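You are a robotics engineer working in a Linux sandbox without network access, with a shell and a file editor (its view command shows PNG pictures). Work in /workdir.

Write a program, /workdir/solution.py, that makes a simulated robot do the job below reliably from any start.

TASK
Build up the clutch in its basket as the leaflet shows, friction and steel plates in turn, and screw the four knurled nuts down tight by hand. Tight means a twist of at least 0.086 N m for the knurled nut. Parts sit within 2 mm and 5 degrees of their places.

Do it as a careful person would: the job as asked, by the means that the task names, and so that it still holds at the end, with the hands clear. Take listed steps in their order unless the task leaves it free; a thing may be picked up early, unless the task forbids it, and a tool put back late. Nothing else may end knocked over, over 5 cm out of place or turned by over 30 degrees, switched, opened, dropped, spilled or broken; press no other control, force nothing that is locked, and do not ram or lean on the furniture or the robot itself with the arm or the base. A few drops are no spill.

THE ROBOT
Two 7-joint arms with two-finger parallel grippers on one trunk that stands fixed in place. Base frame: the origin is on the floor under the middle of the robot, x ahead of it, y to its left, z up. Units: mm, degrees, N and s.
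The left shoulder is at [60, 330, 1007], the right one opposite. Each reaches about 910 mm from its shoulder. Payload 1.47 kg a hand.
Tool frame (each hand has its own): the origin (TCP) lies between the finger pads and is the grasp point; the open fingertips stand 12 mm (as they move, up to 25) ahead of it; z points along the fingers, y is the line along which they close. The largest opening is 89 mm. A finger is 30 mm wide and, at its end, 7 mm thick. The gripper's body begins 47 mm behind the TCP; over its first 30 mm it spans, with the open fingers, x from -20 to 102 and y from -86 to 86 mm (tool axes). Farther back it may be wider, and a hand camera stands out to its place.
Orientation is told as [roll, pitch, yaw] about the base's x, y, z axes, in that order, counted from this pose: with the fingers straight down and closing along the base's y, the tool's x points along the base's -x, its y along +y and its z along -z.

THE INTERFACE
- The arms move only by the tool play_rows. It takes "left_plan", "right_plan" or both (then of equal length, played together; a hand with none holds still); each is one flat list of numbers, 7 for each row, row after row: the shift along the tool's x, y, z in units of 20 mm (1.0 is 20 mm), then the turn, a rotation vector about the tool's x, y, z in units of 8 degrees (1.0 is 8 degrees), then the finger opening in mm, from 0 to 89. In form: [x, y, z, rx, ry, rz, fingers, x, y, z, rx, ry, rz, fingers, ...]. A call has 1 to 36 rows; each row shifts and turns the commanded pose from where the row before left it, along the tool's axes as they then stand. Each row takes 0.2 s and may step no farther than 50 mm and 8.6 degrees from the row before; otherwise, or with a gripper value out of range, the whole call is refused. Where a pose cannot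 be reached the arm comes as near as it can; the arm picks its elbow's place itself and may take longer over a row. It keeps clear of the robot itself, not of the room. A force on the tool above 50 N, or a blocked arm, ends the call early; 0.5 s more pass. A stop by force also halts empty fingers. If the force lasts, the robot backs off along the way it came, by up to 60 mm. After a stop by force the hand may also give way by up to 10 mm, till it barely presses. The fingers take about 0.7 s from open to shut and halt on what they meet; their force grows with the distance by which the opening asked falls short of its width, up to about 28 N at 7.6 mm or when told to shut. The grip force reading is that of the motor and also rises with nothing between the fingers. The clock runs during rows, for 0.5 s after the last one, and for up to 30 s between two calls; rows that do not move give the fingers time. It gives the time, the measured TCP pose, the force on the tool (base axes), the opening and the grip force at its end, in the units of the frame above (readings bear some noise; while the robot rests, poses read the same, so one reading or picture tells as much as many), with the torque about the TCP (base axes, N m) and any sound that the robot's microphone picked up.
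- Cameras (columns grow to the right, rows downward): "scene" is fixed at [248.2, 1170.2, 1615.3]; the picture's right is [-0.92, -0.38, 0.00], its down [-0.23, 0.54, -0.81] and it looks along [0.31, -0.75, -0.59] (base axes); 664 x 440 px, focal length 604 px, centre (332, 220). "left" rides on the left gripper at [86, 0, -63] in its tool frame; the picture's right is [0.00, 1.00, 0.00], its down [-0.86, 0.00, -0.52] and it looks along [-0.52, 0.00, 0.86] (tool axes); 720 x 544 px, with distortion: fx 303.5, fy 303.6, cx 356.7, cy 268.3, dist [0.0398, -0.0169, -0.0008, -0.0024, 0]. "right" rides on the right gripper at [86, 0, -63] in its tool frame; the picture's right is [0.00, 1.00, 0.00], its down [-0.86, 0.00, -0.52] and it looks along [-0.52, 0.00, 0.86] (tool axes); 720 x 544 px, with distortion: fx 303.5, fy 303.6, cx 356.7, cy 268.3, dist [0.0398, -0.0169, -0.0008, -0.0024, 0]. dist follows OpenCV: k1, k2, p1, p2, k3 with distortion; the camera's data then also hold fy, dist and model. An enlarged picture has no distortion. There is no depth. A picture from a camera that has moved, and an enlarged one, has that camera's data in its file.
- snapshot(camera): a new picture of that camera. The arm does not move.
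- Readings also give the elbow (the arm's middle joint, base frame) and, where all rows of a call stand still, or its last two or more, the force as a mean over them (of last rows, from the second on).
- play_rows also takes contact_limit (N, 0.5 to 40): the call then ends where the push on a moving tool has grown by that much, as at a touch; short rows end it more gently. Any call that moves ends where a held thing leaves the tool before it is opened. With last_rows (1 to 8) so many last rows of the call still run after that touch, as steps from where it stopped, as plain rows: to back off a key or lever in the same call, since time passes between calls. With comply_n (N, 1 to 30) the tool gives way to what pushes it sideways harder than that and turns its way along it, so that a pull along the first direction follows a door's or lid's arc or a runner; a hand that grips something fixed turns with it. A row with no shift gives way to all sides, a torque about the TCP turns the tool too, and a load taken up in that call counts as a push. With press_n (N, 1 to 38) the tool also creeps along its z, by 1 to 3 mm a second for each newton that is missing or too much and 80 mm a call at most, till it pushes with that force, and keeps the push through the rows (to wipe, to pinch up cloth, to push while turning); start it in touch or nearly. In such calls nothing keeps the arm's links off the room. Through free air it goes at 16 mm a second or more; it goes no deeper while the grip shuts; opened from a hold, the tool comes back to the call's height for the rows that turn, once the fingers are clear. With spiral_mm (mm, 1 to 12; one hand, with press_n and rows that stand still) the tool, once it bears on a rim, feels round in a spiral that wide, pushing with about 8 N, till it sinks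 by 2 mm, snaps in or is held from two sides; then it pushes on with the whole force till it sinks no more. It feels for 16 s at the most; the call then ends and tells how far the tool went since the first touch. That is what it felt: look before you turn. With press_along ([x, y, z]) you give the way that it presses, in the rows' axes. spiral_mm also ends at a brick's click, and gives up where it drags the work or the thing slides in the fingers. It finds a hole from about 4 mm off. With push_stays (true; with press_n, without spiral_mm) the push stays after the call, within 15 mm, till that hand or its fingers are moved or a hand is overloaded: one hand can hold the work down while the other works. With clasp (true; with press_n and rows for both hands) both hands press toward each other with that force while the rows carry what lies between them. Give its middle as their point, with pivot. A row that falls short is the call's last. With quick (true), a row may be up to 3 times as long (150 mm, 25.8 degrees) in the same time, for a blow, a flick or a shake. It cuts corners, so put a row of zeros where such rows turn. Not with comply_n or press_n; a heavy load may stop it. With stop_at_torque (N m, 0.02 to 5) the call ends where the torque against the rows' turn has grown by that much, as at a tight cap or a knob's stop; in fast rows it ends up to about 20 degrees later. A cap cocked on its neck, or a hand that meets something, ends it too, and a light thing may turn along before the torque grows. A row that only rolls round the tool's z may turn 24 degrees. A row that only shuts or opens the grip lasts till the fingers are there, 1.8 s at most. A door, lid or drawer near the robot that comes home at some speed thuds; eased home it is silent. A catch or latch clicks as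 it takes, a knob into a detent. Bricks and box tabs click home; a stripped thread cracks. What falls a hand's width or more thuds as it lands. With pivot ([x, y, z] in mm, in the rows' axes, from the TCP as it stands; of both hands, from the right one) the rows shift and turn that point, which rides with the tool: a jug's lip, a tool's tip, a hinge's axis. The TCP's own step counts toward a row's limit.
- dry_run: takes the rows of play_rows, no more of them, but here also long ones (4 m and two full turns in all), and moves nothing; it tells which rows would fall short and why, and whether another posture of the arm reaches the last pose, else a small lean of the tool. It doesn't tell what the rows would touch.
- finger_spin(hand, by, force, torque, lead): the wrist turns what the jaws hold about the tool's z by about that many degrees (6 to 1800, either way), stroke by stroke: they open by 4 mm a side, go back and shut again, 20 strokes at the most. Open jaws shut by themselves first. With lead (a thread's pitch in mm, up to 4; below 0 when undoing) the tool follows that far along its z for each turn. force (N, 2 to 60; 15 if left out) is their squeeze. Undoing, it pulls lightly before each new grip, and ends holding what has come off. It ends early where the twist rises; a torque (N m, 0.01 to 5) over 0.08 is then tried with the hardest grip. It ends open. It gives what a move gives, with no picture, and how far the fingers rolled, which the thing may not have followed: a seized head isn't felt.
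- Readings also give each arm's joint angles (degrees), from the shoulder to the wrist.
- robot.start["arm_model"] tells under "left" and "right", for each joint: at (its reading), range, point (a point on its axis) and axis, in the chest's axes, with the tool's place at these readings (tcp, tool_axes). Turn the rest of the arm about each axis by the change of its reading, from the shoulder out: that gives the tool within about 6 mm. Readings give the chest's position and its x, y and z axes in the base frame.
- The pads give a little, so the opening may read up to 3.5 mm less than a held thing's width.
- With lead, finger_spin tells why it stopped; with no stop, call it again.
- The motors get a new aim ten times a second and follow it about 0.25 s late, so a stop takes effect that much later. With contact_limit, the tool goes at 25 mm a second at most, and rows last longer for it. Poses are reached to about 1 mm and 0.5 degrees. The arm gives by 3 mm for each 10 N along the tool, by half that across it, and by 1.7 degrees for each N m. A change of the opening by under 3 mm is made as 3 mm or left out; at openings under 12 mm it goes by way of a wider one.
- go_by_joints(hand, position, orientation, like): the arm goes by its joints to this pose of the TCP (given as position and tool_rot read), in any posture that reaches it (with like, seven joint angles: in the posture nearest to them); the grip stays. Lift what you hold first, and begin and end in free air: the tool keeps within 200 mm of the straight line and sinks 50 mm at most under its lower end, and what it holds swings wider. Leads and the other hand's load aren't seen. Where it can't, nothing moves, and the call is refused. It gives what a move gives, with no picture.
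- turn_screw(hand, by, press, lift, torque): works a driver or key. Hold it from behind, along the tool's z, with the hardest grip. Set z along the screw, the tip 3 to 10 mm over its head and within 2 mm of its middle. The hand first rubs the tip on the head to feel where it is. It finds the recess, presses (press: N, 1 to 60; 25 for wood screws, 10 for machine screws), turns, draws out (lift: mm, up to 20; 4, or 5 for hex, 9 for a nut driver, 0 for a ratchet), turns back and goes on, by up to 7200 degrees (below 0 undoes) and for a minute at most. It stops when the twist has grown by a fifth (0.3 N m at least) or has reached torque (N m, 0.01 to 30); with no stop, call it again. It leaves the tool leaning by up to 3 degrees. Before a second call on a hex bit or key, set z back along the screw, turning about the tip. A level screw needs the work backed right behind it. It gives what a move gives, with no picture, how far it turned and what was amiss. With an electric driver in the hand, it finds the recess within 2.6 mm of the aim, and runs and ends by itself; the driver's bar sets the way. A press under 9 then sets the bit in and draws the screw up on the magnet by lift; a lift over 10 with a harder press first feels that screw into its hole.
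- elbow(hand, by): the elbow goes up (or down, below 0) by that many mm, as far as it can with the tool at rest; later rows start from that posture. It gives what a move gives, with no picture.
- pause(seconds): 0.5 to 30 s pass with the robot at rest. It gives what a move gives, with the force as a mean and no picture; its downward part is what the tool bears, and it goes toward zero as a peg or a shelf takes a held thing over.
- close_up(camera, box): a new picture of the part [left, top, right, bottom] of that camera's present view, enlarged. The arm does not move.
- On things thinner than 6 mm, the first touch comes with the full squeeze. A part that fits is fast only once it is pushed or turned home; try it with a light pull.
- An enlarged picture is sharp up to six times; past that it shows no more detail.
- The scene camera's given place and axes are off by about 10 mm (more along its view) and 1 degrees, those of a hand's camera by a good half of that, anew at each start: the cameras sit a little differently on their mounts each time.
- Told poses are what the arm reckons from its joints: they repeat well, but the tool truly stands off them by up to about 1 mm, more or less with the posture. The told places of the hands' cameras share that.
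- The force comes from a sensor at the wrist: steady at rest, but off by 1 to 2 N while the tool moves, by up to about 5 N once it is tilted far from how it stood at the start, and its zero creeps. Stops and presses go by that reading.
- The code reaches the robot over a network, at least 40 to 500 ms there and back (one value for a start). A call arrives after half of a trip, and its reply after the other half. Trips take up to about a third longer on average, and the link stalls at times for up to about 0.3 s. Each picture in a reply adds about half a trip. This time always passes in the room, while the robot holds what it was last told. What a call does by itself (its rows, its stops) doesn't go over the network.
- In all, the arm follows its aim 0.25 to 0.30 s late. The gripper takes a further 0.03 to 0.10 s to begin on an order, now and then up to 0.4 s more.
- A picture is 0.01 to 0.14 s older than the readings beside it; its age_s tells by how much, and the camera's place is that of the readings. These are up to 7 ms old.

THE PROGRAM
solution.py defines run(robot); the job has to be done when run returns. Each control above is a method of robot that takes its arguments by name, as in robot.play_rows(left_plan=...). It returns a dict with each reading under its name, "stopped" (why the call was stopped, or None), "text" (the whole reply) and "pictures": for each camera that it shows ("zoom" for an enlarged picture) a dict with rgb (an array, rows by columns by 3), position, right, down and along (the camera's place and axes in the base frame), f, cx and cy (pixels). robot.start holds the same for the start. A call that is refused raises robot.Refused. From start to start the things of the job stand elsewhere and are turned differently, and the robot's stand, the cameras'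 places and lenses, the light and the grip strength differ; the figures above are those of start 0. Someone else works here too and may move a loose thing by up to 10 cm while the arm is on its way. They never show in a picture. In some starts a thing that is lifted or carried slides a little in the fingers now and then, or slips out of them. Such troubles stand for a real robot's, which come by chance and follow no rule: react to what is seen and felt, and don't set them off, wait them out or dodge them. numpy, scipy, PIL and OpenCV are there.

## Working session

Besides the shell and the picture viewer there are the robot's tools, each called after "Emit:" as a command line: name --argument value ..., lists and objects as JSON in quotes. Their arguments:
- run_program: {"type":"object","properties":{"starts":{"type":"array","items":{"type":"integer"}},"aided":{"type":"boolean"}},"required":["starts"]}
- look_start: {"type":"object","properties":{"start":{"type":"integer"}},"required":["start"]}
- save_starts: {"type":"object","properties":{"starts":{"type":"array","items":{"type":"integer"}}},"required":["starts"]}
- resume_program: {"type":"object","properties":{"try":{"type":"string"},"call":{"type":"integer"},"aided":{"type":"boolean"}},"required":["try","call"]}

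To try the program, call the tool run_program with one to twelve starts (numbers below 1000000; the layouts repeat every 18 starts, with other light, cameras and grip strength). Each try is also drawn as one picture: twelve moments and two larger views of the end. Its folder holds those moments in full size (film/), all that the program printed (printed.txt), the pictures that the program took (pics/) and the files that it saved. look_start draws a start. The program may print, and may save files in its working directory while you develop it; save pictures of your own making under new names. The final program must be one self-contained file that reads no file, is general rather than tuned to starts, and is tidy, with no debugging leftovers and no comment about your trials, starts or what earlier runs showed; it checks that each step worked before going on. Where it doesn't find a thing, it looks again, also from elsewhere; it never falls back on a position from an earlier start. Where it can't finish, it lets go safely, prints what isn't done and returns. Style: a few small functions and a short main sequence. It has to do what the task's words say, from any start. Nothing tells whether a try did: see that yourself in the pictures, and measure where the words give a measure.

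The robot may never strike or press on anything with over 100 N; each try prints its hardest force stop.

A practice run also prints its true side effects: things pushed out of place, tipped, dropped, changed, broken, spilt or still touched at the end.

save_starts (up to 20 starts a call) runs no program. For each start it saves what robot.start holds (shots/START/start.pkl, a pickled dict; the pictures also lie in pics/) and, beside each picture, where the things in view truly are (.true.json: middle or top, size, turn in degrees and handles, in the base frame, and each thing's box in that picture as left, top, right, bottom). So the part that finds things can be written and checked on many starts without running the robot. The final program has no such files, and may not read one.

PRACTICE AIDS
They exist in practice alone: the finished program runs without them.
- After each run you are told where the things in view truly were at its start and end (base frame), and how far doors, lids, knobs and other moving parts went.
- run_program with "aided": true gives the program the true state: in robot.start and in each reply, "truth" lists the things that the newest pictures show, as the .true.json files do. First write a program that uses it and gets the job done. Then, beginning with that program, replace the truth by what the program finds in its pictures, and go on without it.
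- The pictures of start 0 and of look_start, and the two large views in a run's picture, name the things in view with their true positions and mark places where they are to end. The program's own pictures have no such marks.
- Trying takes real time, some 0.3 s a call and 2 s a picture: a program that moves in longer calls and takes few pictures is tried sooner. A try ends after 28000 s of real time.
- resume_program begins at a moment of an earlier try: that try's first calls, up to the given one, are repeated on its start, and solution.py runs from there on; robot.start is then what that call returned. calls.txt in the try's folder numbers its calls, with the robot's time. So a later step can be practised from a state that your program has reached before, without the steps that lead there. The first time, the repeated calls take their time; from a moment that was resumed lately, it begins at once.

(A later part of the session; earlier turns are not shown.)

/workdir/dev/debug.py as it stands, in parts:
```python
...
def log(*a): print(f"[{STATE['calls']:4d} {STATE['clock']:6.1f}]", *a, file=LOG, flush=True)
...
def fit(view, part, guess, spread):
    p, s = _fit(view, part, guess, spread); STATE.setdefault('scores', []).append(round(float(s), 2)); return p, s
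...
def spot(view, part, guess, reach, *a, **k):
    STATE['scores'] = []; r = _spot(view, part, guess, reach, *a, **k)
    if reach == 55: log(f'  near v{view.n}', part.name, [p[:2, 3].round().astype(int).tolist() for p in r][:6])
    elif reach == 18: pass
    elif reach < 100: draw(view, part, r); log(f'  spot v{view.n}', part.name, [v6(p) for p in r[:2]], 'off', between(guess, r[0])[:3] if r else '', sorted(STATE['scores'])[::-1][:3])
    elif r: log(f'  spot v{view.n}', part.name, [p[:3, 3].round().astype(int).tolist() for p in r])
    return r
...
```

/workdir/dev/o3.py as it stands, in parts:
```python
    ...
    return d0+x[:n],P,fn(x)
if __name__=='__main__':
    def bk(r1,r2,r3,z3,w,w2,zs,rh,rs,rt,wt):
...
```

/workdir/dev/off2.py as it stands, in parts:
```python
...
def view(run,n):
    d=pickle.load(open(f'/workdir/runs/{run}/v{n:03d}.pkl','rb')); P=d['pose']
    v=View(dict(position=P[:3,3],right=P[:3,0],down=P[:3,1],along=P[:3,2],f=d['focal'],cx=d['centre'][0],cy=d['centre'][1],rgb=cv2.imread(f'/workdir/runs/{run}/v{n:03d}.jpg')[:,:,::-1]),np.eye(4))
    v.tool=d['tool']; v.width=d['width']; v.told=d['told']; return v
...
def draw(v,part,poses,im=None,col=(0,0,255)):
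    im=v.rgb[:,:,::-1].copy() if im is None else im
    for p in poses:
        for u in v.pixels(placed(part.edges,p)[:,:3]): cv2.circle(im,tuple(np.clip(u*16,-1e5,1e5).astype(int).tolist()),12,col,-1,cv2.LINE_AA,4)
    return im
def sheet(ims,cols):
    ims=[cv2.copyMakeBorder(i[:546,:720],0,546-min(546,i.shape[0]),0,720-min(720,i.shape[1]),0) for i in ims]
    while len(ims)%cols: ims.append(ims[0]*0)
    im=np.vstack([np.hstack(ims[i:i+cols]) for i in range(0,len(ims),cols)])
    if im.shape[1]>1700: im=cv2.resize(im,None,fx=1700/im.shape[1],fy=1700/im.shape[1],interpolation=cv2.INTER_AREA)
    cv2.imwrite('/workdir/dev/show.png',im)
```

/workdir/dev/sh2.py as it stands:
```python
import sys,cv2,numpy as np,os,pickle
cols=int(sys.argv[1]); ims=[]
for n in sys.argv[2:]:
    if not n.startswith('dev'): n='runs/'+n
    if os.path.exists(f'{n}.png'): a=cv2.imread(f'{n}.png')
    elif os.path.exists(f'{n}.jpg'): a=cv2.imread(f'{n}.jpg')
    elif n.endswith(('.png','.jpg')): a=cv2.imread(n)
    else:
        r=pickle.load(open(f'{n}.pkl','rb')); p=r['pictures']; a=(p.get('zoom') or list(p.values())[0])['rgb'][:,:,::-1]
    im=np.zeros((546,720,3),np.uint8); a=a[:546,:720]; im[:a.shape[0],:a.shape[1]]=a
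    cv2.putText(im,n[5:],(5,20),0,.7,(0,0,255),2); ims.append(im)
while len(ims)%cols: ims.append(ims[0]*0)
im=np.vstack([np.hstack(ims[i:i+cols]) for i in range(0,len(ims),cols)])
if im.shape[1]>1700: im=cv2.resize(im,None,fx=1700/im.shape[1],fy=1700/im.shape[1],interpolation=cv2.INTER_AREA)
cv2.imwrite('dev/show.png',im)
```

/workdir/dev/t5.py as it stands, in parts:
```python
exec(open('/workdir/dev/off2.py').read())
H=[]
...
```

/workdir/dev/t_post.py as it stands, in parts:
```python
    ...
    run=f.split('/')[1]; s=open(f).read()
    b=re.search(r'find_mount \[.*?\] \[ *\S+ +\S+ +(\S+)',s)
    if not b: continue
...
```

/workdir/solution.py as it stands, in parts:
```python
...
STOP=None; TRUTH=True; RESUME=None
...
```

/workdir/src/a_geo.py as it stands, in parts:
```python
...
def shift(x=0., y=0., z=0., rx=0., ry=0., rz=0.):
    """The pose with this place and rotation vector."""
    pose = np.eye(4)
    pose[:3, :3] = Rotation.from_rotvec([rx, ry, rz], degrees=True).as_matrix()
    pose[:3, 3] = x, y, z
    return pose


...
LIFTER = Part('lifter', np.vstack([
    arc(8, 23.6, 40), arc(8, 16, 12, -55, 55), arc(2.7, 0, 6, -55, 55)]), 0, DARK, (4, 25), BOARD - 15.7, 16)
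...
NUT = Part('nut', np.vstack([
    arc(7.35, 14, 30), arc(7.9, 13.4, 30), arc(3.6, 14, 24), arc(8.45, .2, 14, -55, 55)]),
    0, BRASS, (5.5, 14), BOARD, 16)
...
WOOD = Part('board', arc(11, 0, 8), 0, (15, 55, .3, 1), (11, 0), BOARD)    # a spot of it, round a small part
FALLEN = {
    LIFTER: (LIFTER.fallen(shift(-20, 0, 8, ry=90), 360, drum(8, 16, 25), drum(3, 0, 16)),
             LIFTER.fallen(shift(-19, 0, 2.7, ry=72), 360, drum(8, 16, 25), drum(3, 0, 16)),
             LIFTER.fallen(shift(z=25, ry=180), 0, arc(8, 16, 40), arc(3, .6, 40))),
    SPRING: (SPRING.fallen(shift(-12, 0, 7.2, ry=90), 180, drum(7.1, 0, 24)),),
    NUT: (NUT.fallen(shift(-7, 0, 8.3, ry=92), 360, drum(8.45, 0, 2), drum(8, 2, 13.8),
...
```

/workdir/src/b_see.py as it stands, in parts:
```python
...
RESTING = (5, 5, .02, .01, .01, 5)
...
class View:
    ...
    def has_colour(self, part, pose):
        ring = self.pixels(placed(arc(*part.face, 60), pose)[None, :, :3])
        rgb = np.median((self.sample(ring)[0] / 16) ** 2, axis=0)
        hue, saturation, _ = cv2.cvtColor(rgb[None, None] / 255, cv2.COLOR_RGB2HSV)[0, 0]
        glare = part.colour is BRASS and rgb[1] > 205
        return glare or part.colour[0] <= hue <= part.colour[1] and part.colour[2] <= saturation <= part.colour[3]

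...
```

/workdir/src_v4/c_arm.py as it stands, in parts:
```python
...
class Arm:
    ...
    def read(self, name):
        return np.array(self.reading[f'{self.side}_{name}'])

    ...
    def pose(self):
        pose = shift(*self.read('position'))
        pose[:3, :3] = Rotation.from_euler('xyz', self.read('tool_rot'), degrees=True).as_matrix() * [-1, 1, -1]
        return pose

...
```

```bash
cd /workdir; cat > dev/sm.sh <<'E'
sed -n '/== the hub/,$p' runs/$1/log.txt | tail -n +10 | grep -v "spot v\|near v\|posture [0-9]* None\|STOP stopped" | sed 's/err \[[^]]*\]//; s/array(//g; s/np.float64//g; s/  */ /g' | cut -c1-${3:-170} | head -${2:-70}
E
chmod +x dev/sm.sh; dev/sm.sh 033_start0 60; echo; dev/sm.sh 033_start5 20; echo;  dev/sm.sh 033_start8 40
```

```text
[ 68 122.4] posture 25 ('lifter', False, [652.45, 82.77, 741.95, 0. , 0. ]))
[ 71 129.7] l lower [39.6] -> -0.6 [646.7 82.5 789.8 -0.3 0.1] F [-0.5 0. 0.1] w 24.1 0.0
[ 73 132.6] l jaws [0.0] -> 15.9 [647.2 82.6 786.9 0.2 0.1] F [-0.6 0.3 0.5] w 15.9 27.9
[ 78 143.8] l lower [40.0, 2.0] -> 3.5 [577.5 259.7 763.1 0.4 68. ] F [-1.8 -0.2 1.2] w 15.9 27.9
[ 79 145.4] l jaws [24.0] -> 24.4 [577.5 259.7 763.1 0.4 68. ] F [-1.8 -0.5 0.8] w 24.4 0.0
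[ 83 151.0] TOPPLED [([606.0, 259.0, 746.0], -91.0, 72)]
[ 91 176.7] PLACES [[696, 84, 742], [698, 44, 742], [787, -223, 742], [751, -199, 742], [636, -165, 742], [507, -59, 742], [494, -14, 742], [496, 10, 742], [509, 261, 742
[ 103 205.4] posture 36 ('fallen lifter', 72, [598.72, 260.06, 739.66, 176.3 , 0. ]))
[ 106 213.9] l lower [61.0] -> -0.1 [598.6 260.6 768.7 -3.7 0.14] F [-0.9 -0.3 0.1] w 23.5 0.0
[ 108 216.6] l jaws [0.0] -> 15.7 [598.8 260.1 766. -3.7 0.41] F [-1. -0.4 0.1] w 15.7 27.9
[ 113 229.1] l lower [61.3] -> -0.1 [ 611.6 217.2 768.6 -104.8 0.36] F [-1.2 -0.3 -0.1] w 15.7 28.4
[ 115 231.7] l jaws [22.0] -> 22.3 [ 611.8 217. 766. -105.3 0.28] F [-0.6 -0.1 0. ] w 22.3 0.1
[ 118 237.7] !! TROUBLE the fallen lifter does not lie as it was put
[ 252 559.6] posture 101 ('fallen lifter', 72, [612.52, 217.08, 739.66, 74.62, 0. ]))
[ 255 569.1] l lower [61.0] -> -0.3 [612.6 217.8 768.9 74.7 0.1] F [-0.7 -0.6 0.1] w 23.5 0.1
[ 257 572.0] l jaws [0.0] -> 15.7 [612.7 217.5 765.5 74.7 0.1] F [-1.1 -0.4 -0.1] w 15.7 27.5
[ 262 585.9] l lower [61.7] -> -0.4 [611.7 216.8 767.4 74.9 0.22] F [-0.6 -0.8 -0.3] w 15.7 27.9
[ 264 588.5] l jaws [22.0] -> 22.3 [611.6 216.7 765.4 75.4 0.22] F [-0.6 -0.6 0.1] w 22.3 0.0
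[ 267 593.8] !! TROUBLE the fallen lifter does not lie as it was put
[ 393 902.1] posture 162 ('lifter', False, [651.62, 122.47, 741.96, -0. , 0. ]))
[ 396 909.5] l lower [41.7] -> -0.7 [648.9 122.2 789.5 -0.1 7.9] F [-1.1 -0.7 0. ] w 23.5 0.1
[ 398 912.2] l jaws [0.0] -> 15.9 [648.6 122. 787.2 -0. 8.11] F [-1.1 -0.5 -0.2] w 15.9 28.0
[ 401 915.2] !! TROUBLE the lifter is no longer held as it was taken
[ 402 915.2] in_hand FAILED 164 [0.28, 0.16, 0.31, 0.3, 0.28, 0.29, 0.2, 0.15, 0.12] w 15.9 truth [610.0, 209.0, 746.0] yaw 169.0 tilt 72
[ 404 921.0] l lower [41.8] -> -0.5 [648.8 122.1 789.7 -0. 7.9] F [-1. -0.8 -0.3] w 15.9 28.3
[ 406 923.8] l jaws [22.0] -> 22.0 [647.9 121.7 787.1 -0. 7.9] F [-1.3 -0.5 -0.1] w 22.0 0.0
[ 417 958.3] posture 168 ('spring', False, [653.94, 42.66, 757.66, 0. , 0. ]))
[ 420 964.4] l lower [33.0] -> 0.4 [649.2 42.4 799.9 0. 0.14] F [-1. -0.7 0. ] w 22.9 0.0
[ 422 967.0] l jaws [0.0] -> 14.8 [649.3 42.5 797.2 0. 0.14] F [-0.9 -0.6 0.4] w 14.8 27.1
[ 427 978.2] l lower [40.0, 2.0] -> 8.4 [620.2 228.7 768.6 30.3 67.9] F [-1.6 -0.4 1.1] w 14.8 27.6
[ 428 980.6] l jaws [24.0] -> 23.5 [620.2 228.7 768.6 30.3 67.9] F [-1.8 -0.3 -0.1] w 23.5 0.0
[ 432 985.5] TOPPLED [([639.0, 236.0, 747.0], -62.0, 90)]
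[ 440 1008.8] PLACES [[697, 44, 758], [696, 30, 758], [650, 259, 758], [695, 125, 758], [697, 85, 758], [638, 241, 758]]
[ 442 1016.8] posture 174 ('fallen spring', 90, [638.84, 236.4 , 739.65, 27.56, 0. ]))
[ 445 1024.3] l lower [61.0] -> -0.0 [639.1 236.6 768.7 27.7 0.14] F [-1.1 -0.7 -0.2] w 22.3 0.0
[ 447 1026.9] l jaws [0.0] -> 14.5 [639.2 236.5 765.6 27.7 0.14] F [-1.4 -0.7 0. ] w 14.5 27.5
[ 452 1038.5] l lower [61.6] -> 13.3 [612.6 218.5 781.8 75. 0.32] F [-1.2 -0.6 -0.4] w 14.5 28.6
[ 453 1040.1] l jaws [20.5] -> 20.3 [611.8 217.8 782. 74.9 0.2] F [-1.3 -1. -0.4] w 20.3 0.0
[ 456 1045.2] posture 176 ('fallen spring', 90, [593.02, 217.3 , 739.66, 78.67, 0. ]))
[ 458 1053.4] l lower [62.0] -> 1.7 [595.9 226.3 771.9 78.4 10. ] F [-0.9 -0.9 0.2] w 23.2 0.0
[ 460 1056.2] l jaws [0.0] -> 14.8 [596.8 226.9 770.8 78.4 10.01] F [-0.8 -0.4 6.1] w 14.8 27.9
[ 467 1072.5] l lower [50.0, 3.0] -> 14.1 [592.1 220.2 782.6 -11.9 70.4] F [-2. -1.1 1. ] w 14.8 28.2
[ 472 1080.1] l lower [15.4, 3.0] -> 14.3 [593.3 220.9 782.8 -11.8 70. ] F [-1.8 -0.9 1.2] w 14.8 28.0
[ 476 1086.2] l lower [16.0, 3.0] -> 13.1 [593.3 220.4 781.6 -11.9 70.6] F [-2.3 -0.7 0.5] w 14.8 27.2
[ 481 1094.3] l lower [14.7, 3.0] -> -0.0 [591.2 221.1 768.5 -12.5 70.1] F [-1.7 -0.8 0. ] w 14.8 27.8
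[ 481 1094.3] J [ -1.2 56.1 12.5 135.5 -2.4 -80.3 -11.6]
[ 482 1095.9] l jaws [20.5] -> 20.3 [591.1 221.1 768.6 -12.5 70.1] F [-1.8 -1.1 0. ] w 20.3 0.0
[ 485 1101.5] posture 177 ('spring', False, [609.55, 216.63, 739.66, 0. , 0. ]))
[ 488 1108.3] l lower [50.0] -> 0.1 [605.7 216.6 782.1 0.3 8.2] F [-0.8 -0.5 -0.4] w 23.2 0.0
[ 490 1111.1] l jaws [0.0] -> 14.5 [606.3 216.6 779. -0.2 7.8] F [-1. -1.2 0.7] w 14.5 28.3
[ 494 1114.0] in_hand v179 spring [608.71 216.72 851.01 0.1 1.07] moved(tool) [-0.11 0.11 0.53 1.07 0. ] 0.51 w 14.5 truth [609.0, 217.0, 864.0] yaw 101.0 tilt 179
[ 497 1120.8] l lower [39.9, 4.0] -> -0.6 [650.7 42.4 796.9 -0.1 7.9] F [-1.1 -0.8 -0.3] w 14.5 28.3
[ 498 1122.4] l jaws [22.0] -> 21.5 [649.5 42.1 797.2 -0.1 7.9] F [-1.2 -0.6 -0.2] w 21.5 0.0
[ 501 1126.4] posture 180 ('nut', False, [607.29, 121.33, 757.66, -0. , 0. ]))
[ 504 1133.0] l lower [37.9] -> -0.1 [601.8 121.1 792.1 -0.2 0.14] F [-1. -1. -0.2] w 24.9 0.2
[ 506 1135.9] l jaws [0.0] -> 15.9 [601.7 121. 788.3 -0.2 0.14] F [-1.2 -1. -0.3] w 15.9 27.6
[ 511 1146.3] l lower [40.0, 2.0] -> 3.5 [587.3 249.9 763.1 -0.1 68. ] F [-1.5 -1.1 0.2] w 15.9 28.1
[ 512 1147.9] l jaws [24.0] -> 24.1 [587.3 250. 763.1 -0.2 68. ] F [-1.4 -0.8 -0.2] w 24.1 0.2
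[ 518 1156.0] TOPPLED [([605.0, 253.0, 748.0], -87.0, 93)]
[ 526 1182.3] PLACES [[609, 41, 758], [614, 270, 758], [651, 122, 758], [609, 82, 758], [610, 245, 758], [608, 259, 758]]

[ 68 107.8] posture 25 ('lifter', False, [617.29, 71.08, 739.88, 0. , 0. ]))
[ 71 114.1] l lower [39.6] -> -0.1 [612.1 70.4 788.4 0.2 0.14] F [-0.2 -0.1 0.1] w 24.1 0.1
[ 73 116.5] l jaws [0.0] -> 15.9 [612.3 71. 786.1 0.2 0.14] F [ 0.5 -0.3 1.9] w 15.9 27.8
[ 78 126.7] l lower [40.0, 2.0] -> 4.9 [580.1 248.5 762.8 30. 67.8] F [-0.3 0.5 0.6] w 15.9 27.5
[ 79 128.1] l jaws [24.0] -> 24.4 [580.1 248.4 762.8 30. 67.8] F [-0.5 0.1 0.2] w 24.4 0.1
[ 83 132.7] TOPPLED [([608.0, 263.0, 746.0], -62.0, 72)]
[ 90 154.9] TEXT left hand out of reach, approached as far as the arm can: row 7 (row 7: joint 6, 7 at its end (1 is at the shoulder); short by 38.0 mm and 0.0 degrees)
[ 90 154.9] !! TROUBLE the left arm was stopped on its way
[ 91 157.6] end real 217

[ 62 102.2] l jaws [66.0] -> 66.6 [784.6 159. 828.2 -45. 12.1] F [0.6 0.1 0.1] w 66.6 0.0
[ 67 108.3] posture 25 ('lifter', False, [620.29, 73.48, 742.38, 0. , 0. ]))
[ 70 114.7] l lower [39.6] -> -0.1 [615. 72.9 790.7 0.1 0.1] F [-0.1 0.2 0.4] w 24.3 0.1
[ 72 117.3] l jaws [0.0] -> 16.0 [615.3 72.9 787.7 0.1 0.1] F [-0.1 0.4 0.4] w 16.0 25.2
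[ 77 128.9] l lower [40.0, 2.0] -> 3.3 [578.4 259.5 763.4 0.2 68.5] F [ 0.3 0.7 -2.5] w 16.0 24.8
[ 78 130.7] l jaws [24.0] -> 24.3 [578.4 259.5 763.4 0.2 68.5] F [ 0.3 0.7 -2.5] w 24.3 0.0
[ 81 135.7] posture 27 ('fallen lifter', 72, [ 600.27, 256.85, 740.08, -175.85, 0. ]))
[ 83 143.1] l lower [61.9] -> -0.3 [610.7 257.2 770.4 4.2 10. ] F [0.1 0.3 0.9] w 24.3 0.0
[ 85 145.6] l jaws [0.0] -> 15.7 [610.2 257. 767.6 4.2 10. ] F [0.3 0. 1.2] w 15.7 25.0
[ 90 155.8] l lower [40.0, 2.0] -> 0.8 [580.4 248.5 763. 29.8 68. ] F [-0.4 0.9 -1.6] w 15.7 25.2
[ 91 157.2] l jaws [24.0] -> 24.3 [580.4 248.5 763. 29.8 68. ] F [-0.8 1.1 -2.3] w 24.3 0.1
[ 95 161.8] TOPPLED [([590.0, 255.0, 752.0], -49.0, 180)]
[ 103 184.9] PLACES [[755, -244, 742], [798, -206, 742], [510, -56, 742], [523, 246, 742], [594, 262, 742], [507, 359, 742], [545, -42, 742], [496, 2, 742], [508, 28, 742
[ 111 203.0] posture 35 ('fallen lifter', 180, [590.41, 253.62, 740.08, 0. , 0. ]))
[ 114 210.6] l lower [61.0] -> 0.0 [590.2 253.8 769.6 0.2 0.22] F [0.3 0. 0.5] w 23.7 0.1
[ 116 213.2] l jaws [0.0] -> 16.0 [590.1 253.8 766.4 -0.3 0.22] F [0.2 0.1 0.8] w 16.0 25.1
[ 121 223.9] l lower [60.9] -> 0.0 [606.6 216.2 769.6 74.5 0.3] F [0.1 0.1 0.4] w 16.0 24.8
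[ 123 226.4] l jaws [22.0] -> 21.8 [606.9 216.2 766.1 74.5 0.3] F [0.3 0.4 0.6] w 21.8 0.1
[ 126 231.2] posture 37 ('fallen lifter', 180, [606.68, 216.25, 740.08, 0. , 0. ]))
[ 128 239.8] l lower [61.9] -> -0.2 [608.8 225.8 770.8 74.8 9.7] F [ 0.7 -0.1 0.6] w 24.3 0.0
[ 130 242.3] l jaws [0.0] -> 16.0 [609.3 225.7 767.8 75.1 10.1] F [0.6 0. 0.6] w 16.0 25.0
[ 135 254.9] l lower [50.0, 3.0] -> 3.6 [606.1 216.9 763.3 -11.8 69.5] F [ 0.4 1.1 -0.5] w 16.0 25.4
[ 135 254.9] J [ 4.7 56.2 7.4 132.3 -0.4 -77.7 -6.7]
[ 136 256.5] l jaws [22.0] -> 21.8 [606.1 216.7 763.5 -11.8 69.5] F [ 1.3 0.2 -2.4] w 21.8 0.2
[ 145 273.1] posture 41 ('fallen lifter', 72, [621.95, 211.91, 740.08, -11.44, 0. ]))
[ 147 276.3] TEXT left hand out of reach, approached as far as the arm can: row 3 (row 3: the arm is stretched; short by 7.0 mm and 2.0 degrees)
[ 147 276.3] !! TROUBLE the left arm was stopped on its way
[ 148 277.6] TEXT left hand out of reach, approached as far as the arm can: row 1 (row 1: joint 6 at its end (1 is at the shoulder); short by 11.0 mm and 0.0 degrees)
[ 148 277.6] !! TROUBLE the left arm was stopped on its way
[ 149 278.5] TEXT left hand out of reach, approached as far as the arm can: row 1 (row 1: joint 6 at its end (1 is at the shoulder); short by 22.0 mm and 0.0 degrees)
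[ 149 278.5] !! TROUBLE the left arm was stopped on its way
[ 149 278.5] end real 380
```

```bash
cd /workdir; for s in 0 3 14 11; do echo start $s; grep -A7 "TOPPLED" runs/033_start$s/log.txt | grep TOPPLED | cut -c1-100;  grep -A4 "PLACES" runs/033_start$s/log.txt | grep posture | cut -c1-100; done; grep -n "posture 37 " runs/033_start0/log.txt;  dev/sm.sh 033_start3 40 | tail -32
```

```text
start 0
[  83  151.0]   TOPPLED [([606.0, 259.0, 746.0], -91.0, 72)]
[ 432  985.5]   TOPPLED [([639.0, 236.0, 747.0], -62.0, 90)]
[ 518 1156.0]   TOPPLED [([605.0, 253.0, 748.0], -87.0, 93)]
[  93  185.8]   posture 31 None
[  95  189.1]   posture 32 None
[  97  192.3]   posture 33 None
[  99  196.0]   posture 34 None
[ 442 1016.8]   posture 174 ('fallen spring', 90, array([638.84, 236.4 , 739.65,  27.56,   0.  ]))
[ 528 1190.7]   posture 187 None
[ 530 1193.5]   posture 188 None
[ 532 1196.3]   posture 189 None
[ 534 1199.9]   posture 190 ('nut', False, array([608.6 ,  81.15, 757.66,  -0.  ,   0.  ]))
start 3
[  84  135.9]   TOPPLED [([608.0, 260.0, 746.0], -91.0, 72)]
[ 239  454.6]   TOPPLED [([641.0, 243.0, 747.0], -91.0, 90)]
[ 308  584.9]   TOPPLED [([621.0, 254.0, 747.0], -146.0, 0)]
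[  94  169.3]   posture 32 None
[  96  172.6]   posture 33 None
[  98  175.5]   posture 34 None
[ 100  178.9]   posture 35 None
[ 249  483.8]   posture 95 ('fallen spring', 90, array([640.48, 241.9 , 739.57,  -1.49,   0.  ]))
[ 318  615.0]   posture 107 ('nut', False, array([621.25, 252.55, 739.57,  -0.  ,   0.  ]))
start 14
[  82  143.5]   TOPPLED [([608.0, 259.0, 746.0], -125.0, 72)]
[ 173  326.3]   TOPPLED [([640.0, 244.0, 747.0], -92.0, 90)]
[ 246  473.8]   TOPPLED [([606.0, 252.0, 748.0], -81.0, 93)]
[  92  176.2]   posture 31 None
[  94  179.6]   posture 32 None
[  96  183.1]   posture 33 None
[  98  186.2]   posture 34 None
[ 183  359.1]   posture 54 None
[ 185  361.3]   posture 55 ('fallen spring', 90, array([639.53, 242.6 , 739.26,  -2.08,   0.  ]))
[ 256  505.1]   posture 68 ('nut', False, array([542.98,  74.61, 757.26,  -0.  ,   0.  ]))
start 11
[  84  154.8]   TOPPLED [([605.0, 260.0, 746.0], -90.0, 72)]
[ 511 1211.3]   TOPPLED [([639.0, 240.0, 747.0], -129.0, 90)]
[  94  188.6]   posture 32 None
[  96  192.1]   posture 33 None
[  98  195.6]   posture 34 None
[ 100  199.4]   posture 35 None
[ 208 410.1] posture 86 ('lifter', False, [649.49, 103.97, 741.87, 0. , 0. ]))
[ 211 416.5] l lower [41.7] -> -0.1 [645.8 104.3 790.4 0.1 8. ] F [-0.4 0.4 0.7] w 24.3 0.2
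[ 213 418.9] l jaws [0.0] -> 15.9 [645.9 104.7 787.4 0.1 8.3] F [-0.6 0.1 0.3] w 15.9 21.0
[ 217 421.5] in_hand v88 lifter [649.08 104.05 852.62 -0.1 0.38] moved(tool) [ 0.22 -0.89 -1.63 0.38 0. ] 0.36 w 15.9 truth [608.0, 260.0, 746.0] yaw -91.0 tilt 72
[ 220 426.5] l lower [39.9, 4.0] -> -0.3 [647.8 64.5 787.3 0.1 8.3] F [-0.3 0.1 0.2] w 15.9 20.7
[ 221 427.9] l jaws [22.0] -> 21.9 [647.7 64.6 787.3 0.1 8.3] F [-0.4 0.1 0.3] w 21.9 0.1
[ 224 431.1] posture 89 ('spring', False, [653.42, 24.05, 757.57, 0. , 0. ]))
[ 227 436.2] l lower [33.0] -> 0.1 [648.5 24.7 800.3 0. 0.22] F [ 0. 0.3 -0.2] w 21.9 0.1
[ 229 438.8] l jaws [0.0] -> 14.7 [648.7 24.5 797.5 0. 0.22] F [-0.3 0.8 0.7] w 14.7 20.7
[ 234 448.8] l lower [40.0, 2.0] -> 3.5 [617.8 240.8 763.3 -0.5 68. ] F [-1.1 0. 1.2] w 14.7 20.7
[ 235 450.2] l jaws [24.0] -> 23.7 [618.2 240.5 764.4 -0.7 68.1] F [-0.3 -0.5 3.3] w 23.7 0.1
[ 239 454.6] TOPPLED [([641.0, 243.0, 747.0], -91.0, 90)]
[ 247 476.2] PLACES [[700, 27, 758], [694, 106, 758], [696, 66, 758], [653, 232, 758], [640, 248, 758]]
[ 249 483.8] posture 95 ('fallen spring', 90, [640.48, 241.9 , 739.57, -1.49, 0. ]))
[ 252 490.1] l lower [61.0] -> 0.7 [640.9 242.3 769.8 -1.3 0. ] F [-0.5 0.3 0. ] w 22.8 0.1
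[ 254 492.5] l jaws [0.0] -> 14.4 [640.2 241.5 766.4 -1.4 0. ] F [-0.6 0.2 0.1] w 14.4 21.2
[ 259 503.6] l lower [60.6] -> 0.8 [603.3 205.6 770.1 74.9 0.14] F [-0.4 0. 0.2] w 14.4 20.8
[ 261 505.8] l jaws [20.5] -> 20.4 [603.4 205.6 767. 74.9 0.14] F [-0.3 0.3 0.1] w 20.4 0.2
[ 264 510.6] posture 97 ('fallen spring', 90, [602.6 , 206.49, 739.57, 74.84, 0. ]))
[ 266 518.3] l lower [62.0] -> -0.1 [605.1 216.2 770.3 74.9 9.8] F [-0.4 0.3 0.4] w 23.7 0.1
[ 268 520.6] l jaws [0.0] -> 14.7 [605.1 215.6 767.5 74.9 10.1] F [-0.2 0.3 0.1] w 14.7 20.7
[ 273 533.2] l lower [50.0, 3.0] -> 0.5 [587. 209. 767.8 -12.8 69.8] F [-1.6 -0.3 0.9] w 14.7 21.0
[ 273 533.2] J [ -6. 57.5 19.1 135.8 -2.2 -80.1 -17.5]
[ 274 534.6] l jaws [20.5] -> 20.7 [587. 209. 767.8 -12.8 69.8] F [-1.5 0. 1. ] w 20.7 0.0
[ 277 540.0] posture 98 ('spring', False, [602.52, 205.61, 739.57, -0. , 0. ]))
[ 280 545.9] l lower [50.0] -> 0.1 [599.8 205.9 781.8 0. 7.9] F [-0.2 0.2 0.2] w 23.7 0.1
[ 282 548.3] l jaws [0.0] -> 14.4 [599.2 205.2 778.5 0. 7.9] F [-0.4 0.4 0. ] w 14.4 20.9
[ 286 550.9] in_hand v100 spring [602.02 205.5 852.34 0.01 1.27] moved(tool) [ 0.03 0.28 -0.67 1.4 0. ] 0.66 w 14.4 truth [602.0, 207.0, 864.0] yaw -126.0 tilt 180
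[ 289 556.5] l lower [39.9, 4.0] -> -0.4 [650.7 24.4 796.3 0. 7.9] F [-0.4 0.5 0.1] w 14.4 20.5
[ 290 557.9] l jaws [22.0] -> 21.9 [650.7 24.4 796.3 0. 7.9] F [-0.6 0.5 0.2] w 21.9 0.1
[ 293 561.5] posture 101 ('nut', False, [605.89, 101.59, 757.57, -0. , 0. ]))
[ 296 567.3] l lower [37.9] -> -0.2 [601. 101.1 792. 0. 0.2] F [-0.6 0.4 0. ] w 24.9 0.2
```

```bash
cd /workdir; python3 dev/sh2.py 3 033_start0/v038 033_start0/v187 033_start0/v188 033_start0/v189 033_start0/d162 033_start11/d036; grep -n "posture [0-9]* (" runs/033_start11/log.txt | cut -c1-120; grep -B1 -A3 "lie as it" runs/033_start0/log.txt | cut -c1-100 | head -5; grep -A12 "TOPPLED.*621" runs/033_start3/log.txt | grep -v "spot v" | cut -c1-200; grep -B3 -m1 "met something" runs/033_start3/log.txt | cut -c1-200
```

```text
45:[  67  123.7]   posture 25 ('lifter', False, array([633.7 ,  74.56, 741.79,   0.  ,   0.  ]))
139:[ 194  432.6]   posture 79 ('lifter', False, array([678.09,  73.61, 741.79,  -0.  ,   0.  ]))
237:[ 326  749.7]   posture 136 ('lifter', False, array([677.4 ,  72.97, 741.79,  -0.  ,   0.  ]))
377:[ 496 1184.2]   posture 209 ('spring', False, array([633.12,  34.93, 757.49,   0.  ,   0.  ]))
[ 118  237.7]   posture 38 None
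[ 118  237.7] !! TROUBLE the fallen lifter does not lie as it was put
[ 121  244.2]   spot v39 steel plate [[618, -57, 748], [760, -74, 748], [601, -196, 748]]
[ 121  244.2]   spot v39 pressure plate [[745, -213, 748]]
[ 121  244.2]   spot v39 spring [[697, 44, 758], [653, 42, 758], [695, 84, 758], [657, 31, 758], [69
[ 308  584.9]   TOPPLED [([621.0, 254.0, 747.0], -146.0, 0)]
[ 319  615.0]   near v108 nut [[622, 253], [622, 253]]
[ 321  621.3]    STOP stopped in row 13 (left hand): the force on the tool changed by as much as was asked; the commanded pose now lies on the row's line, as far along as t
[ 321  621.3]    l lower [58.0] -> 4.1 [617.9 252.4 778.1  -0.1   7.9] err [ 0.16 -0.16  0.22] F [-0.7  0.5 -0.1] w 23.7 0.0
[ 321  621.3] !! TROUBLE the fingers met something above the nutTraceback (most recent call last):
  File "/workdir/dev/sh2.py", line 9, in <module>
    r=pickle.load(open(f'{n}.pkl','rb')); p=r['pictures']; a=(p.get('zoom') or list(p.values())[0])['rgb'][:,:,::-1]
                  ~~~~^^^^^^^^^^^^^^^^^
FileNotFoundError: [Errno 2] No such file or directory: 'runs/033_start11/d036.pkl'
```

View /workdir/dev/show.png

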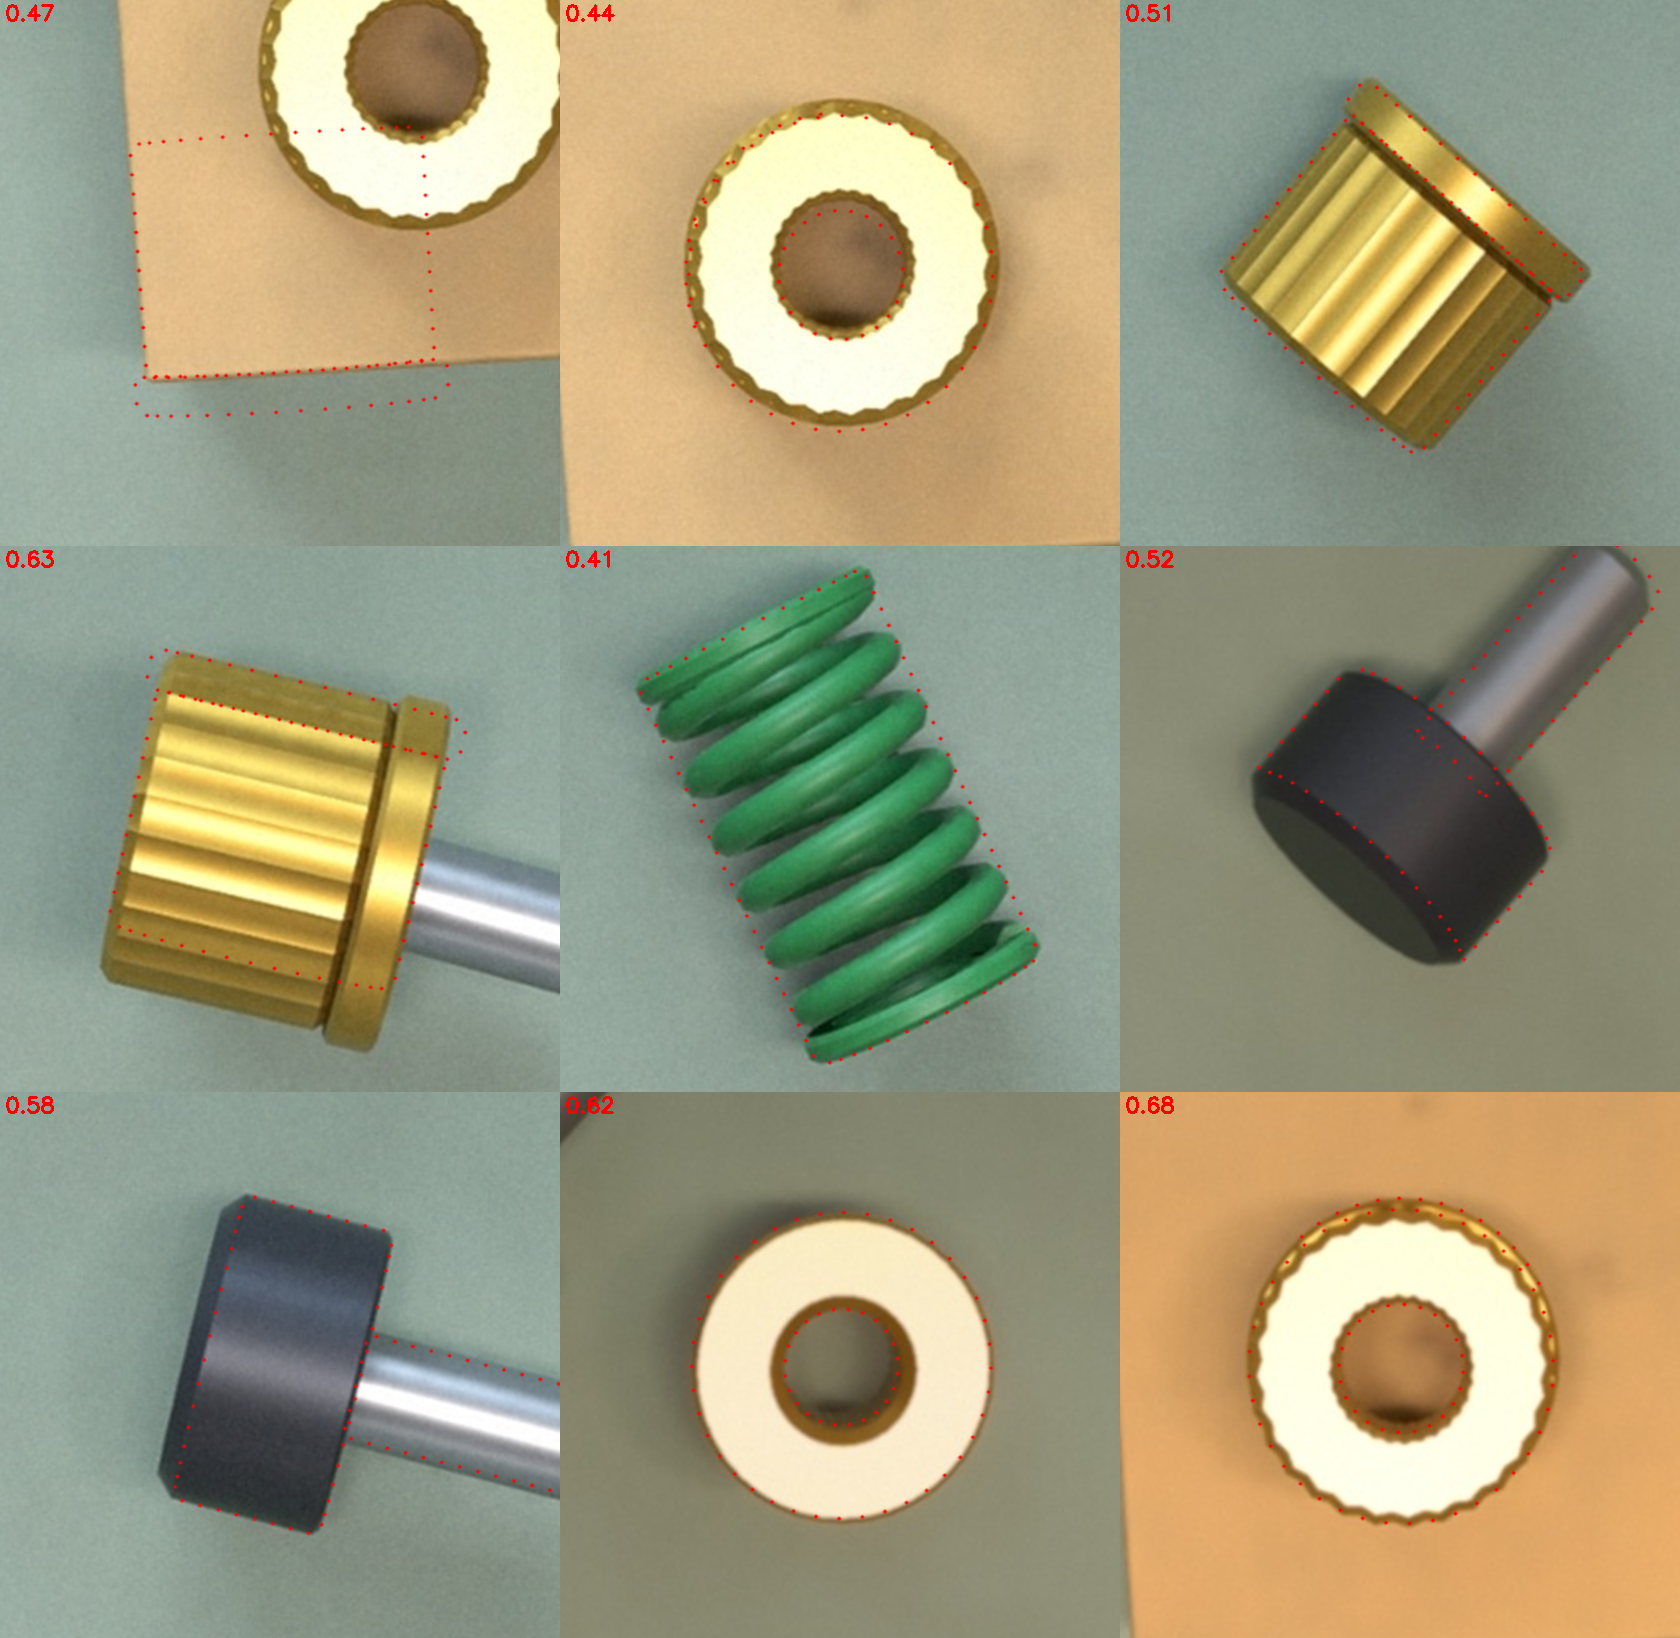

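```bash
cd /workdir; cat > dev/t6.py <<'E'
exec(open('/workdir/dev/off2.py').read())
import sys
def centre_of(v,z):
    c=np.array(v.rgb.shape[1::-1])/2; d=v.pose[:3,:3]@np.r_[(c-v.centre)/v.focal,1]; return v.pose[:3,3]+d*(z-v.pose[2,3])/d[2]
cases=[]
for run,part,ns,near in (('033_start0',LIFTER,range(31,103),[(600,260),(612,217)]),('033_start3',LIFTER,range(31,85),[(601,260)]),('033_start11',LIFTER,range(31,80),[(598,260)]),('033_start14',LIFTER,range(31,42),[(602,263),(631,212)]),('033_start0',NUT,range(187,190),[(605,253)]),('033_start8',LIFTER,range(27,42),[(600,257),(590,254),(607,216),(622,212)])):
    s=open(f'runs/{run}/log.txt').read(); bench=float(re.search(r'find_mount \[.*?\] \[ *\S+ +\S+ +(\S+)',s).group(1))-9
    for n in ns:
        if f'posture {n} ' not in s: continue
        v=view(run,n); c=centre_of(v,bench+part.rest)
        if min(norm(c[:2]-q) for q in near)<24: cases.append((run,n,part,v,shift(*c[:2],bench)))
if __name__=='__main__':
  ims=[]
  for run,n,part,v,g in cases:
    sc=[];best=(0,)
    for m in FALLEN[part]:
        p=spot(v,m,g,18,RESTING,0.)
        r=[fit(v,m,p[0]@shift(rz=f),RESTING) for f in (0,180)] if p else []
        sc.append([int(100*s) for _,s in r])
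        for q,s in r:
            if s>best[0]: best=(s,m,q)
    print(run,n,g[:2,3].round(),sc,v.has_colour(WOOD,g))
    im=draw(v,best[1],[best[2]]) if best[0] else v.rgb[:,:,::-1].copy(); cv2.putText(im,f'{run[4:]} {n} {best[0]:.2f}',(5,40),0,1.3,(0,0,255),2); ims.append(im)
  sheet(ims[:20],4)
E
python3 dev/t6.py
```

```text
033_start0 36 [604. 268.] [[41, 18], [59, 27], [15, 15]] False
033_start0 38 [612. 217.] [[41, 16], [49, 25], [22, 22]] False
033_start0 52 [618. 214.] [[40, 16], [43, 28], [26, 26]] False
033_start0 69 [617. 223.] [[36, 19], [45, 23], [16, 16]] False
033_start0 86 [618. 214.] [[41, 15], [45, 27], [26, 26]] False
033_start0 101 [615. 221.] [[37, 16], [48, 24], [23, 23]] False
033_start3 40 [603. 265.] [[44, 23], [49, 30], [16, 16]] False
033_start3 54 [603. 265.] [[41, 24], [48, 31], [15, 15]] False
033_start3 68 [604. 269.] [[41, 21], [48, 31], [17, 17]] False
033_start3 83 [602. 263.] [[39, 23], [49, 29], [15, 15]] False
033_start11 38 [602. 265.] [[38, 23], [27, 31], [17, 17]] False
033_start11 50 [602. 265.] [[19, 22], [24, 31], [16, 16]] False
033_start11 60 [602. 267.] [[21, 22], [26, 32], [16, 16]] False
033_start11 75 [600. 260.] [[39, 22], [20, 28], [13, 13]] False
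033_start14 39 [604. 264.] [[25, 21], [51, 30], [14, 14]] False
033_start14 41 [631. 212.] [[40, 18], [57, 27], [20, 20]] False
033_start0 187 [609. 258.] [[44, 37], [27, 27]] False
033_start0 188 [614. 270.] [[43, 35], [25, 25]] False
033_start0 189 [611. 244.] [[43, 35], [29, 29]] False
033_start8 27 [602. 260.] [[18, 19], [52, 27], [17, 17]] False
033_start8 35 [596. 262.] [[15, 17], [13, 11], [90, 90]] False
033_start8 37 [609. 216.] [[17, 16], [13, 13], [75, 75]] False
033_start8 39 [599. 248.] [[], [0, 0], []] False
033_start8 41 [610. 216.] [[43, 25], [61, 22], [20, 20]] False
```

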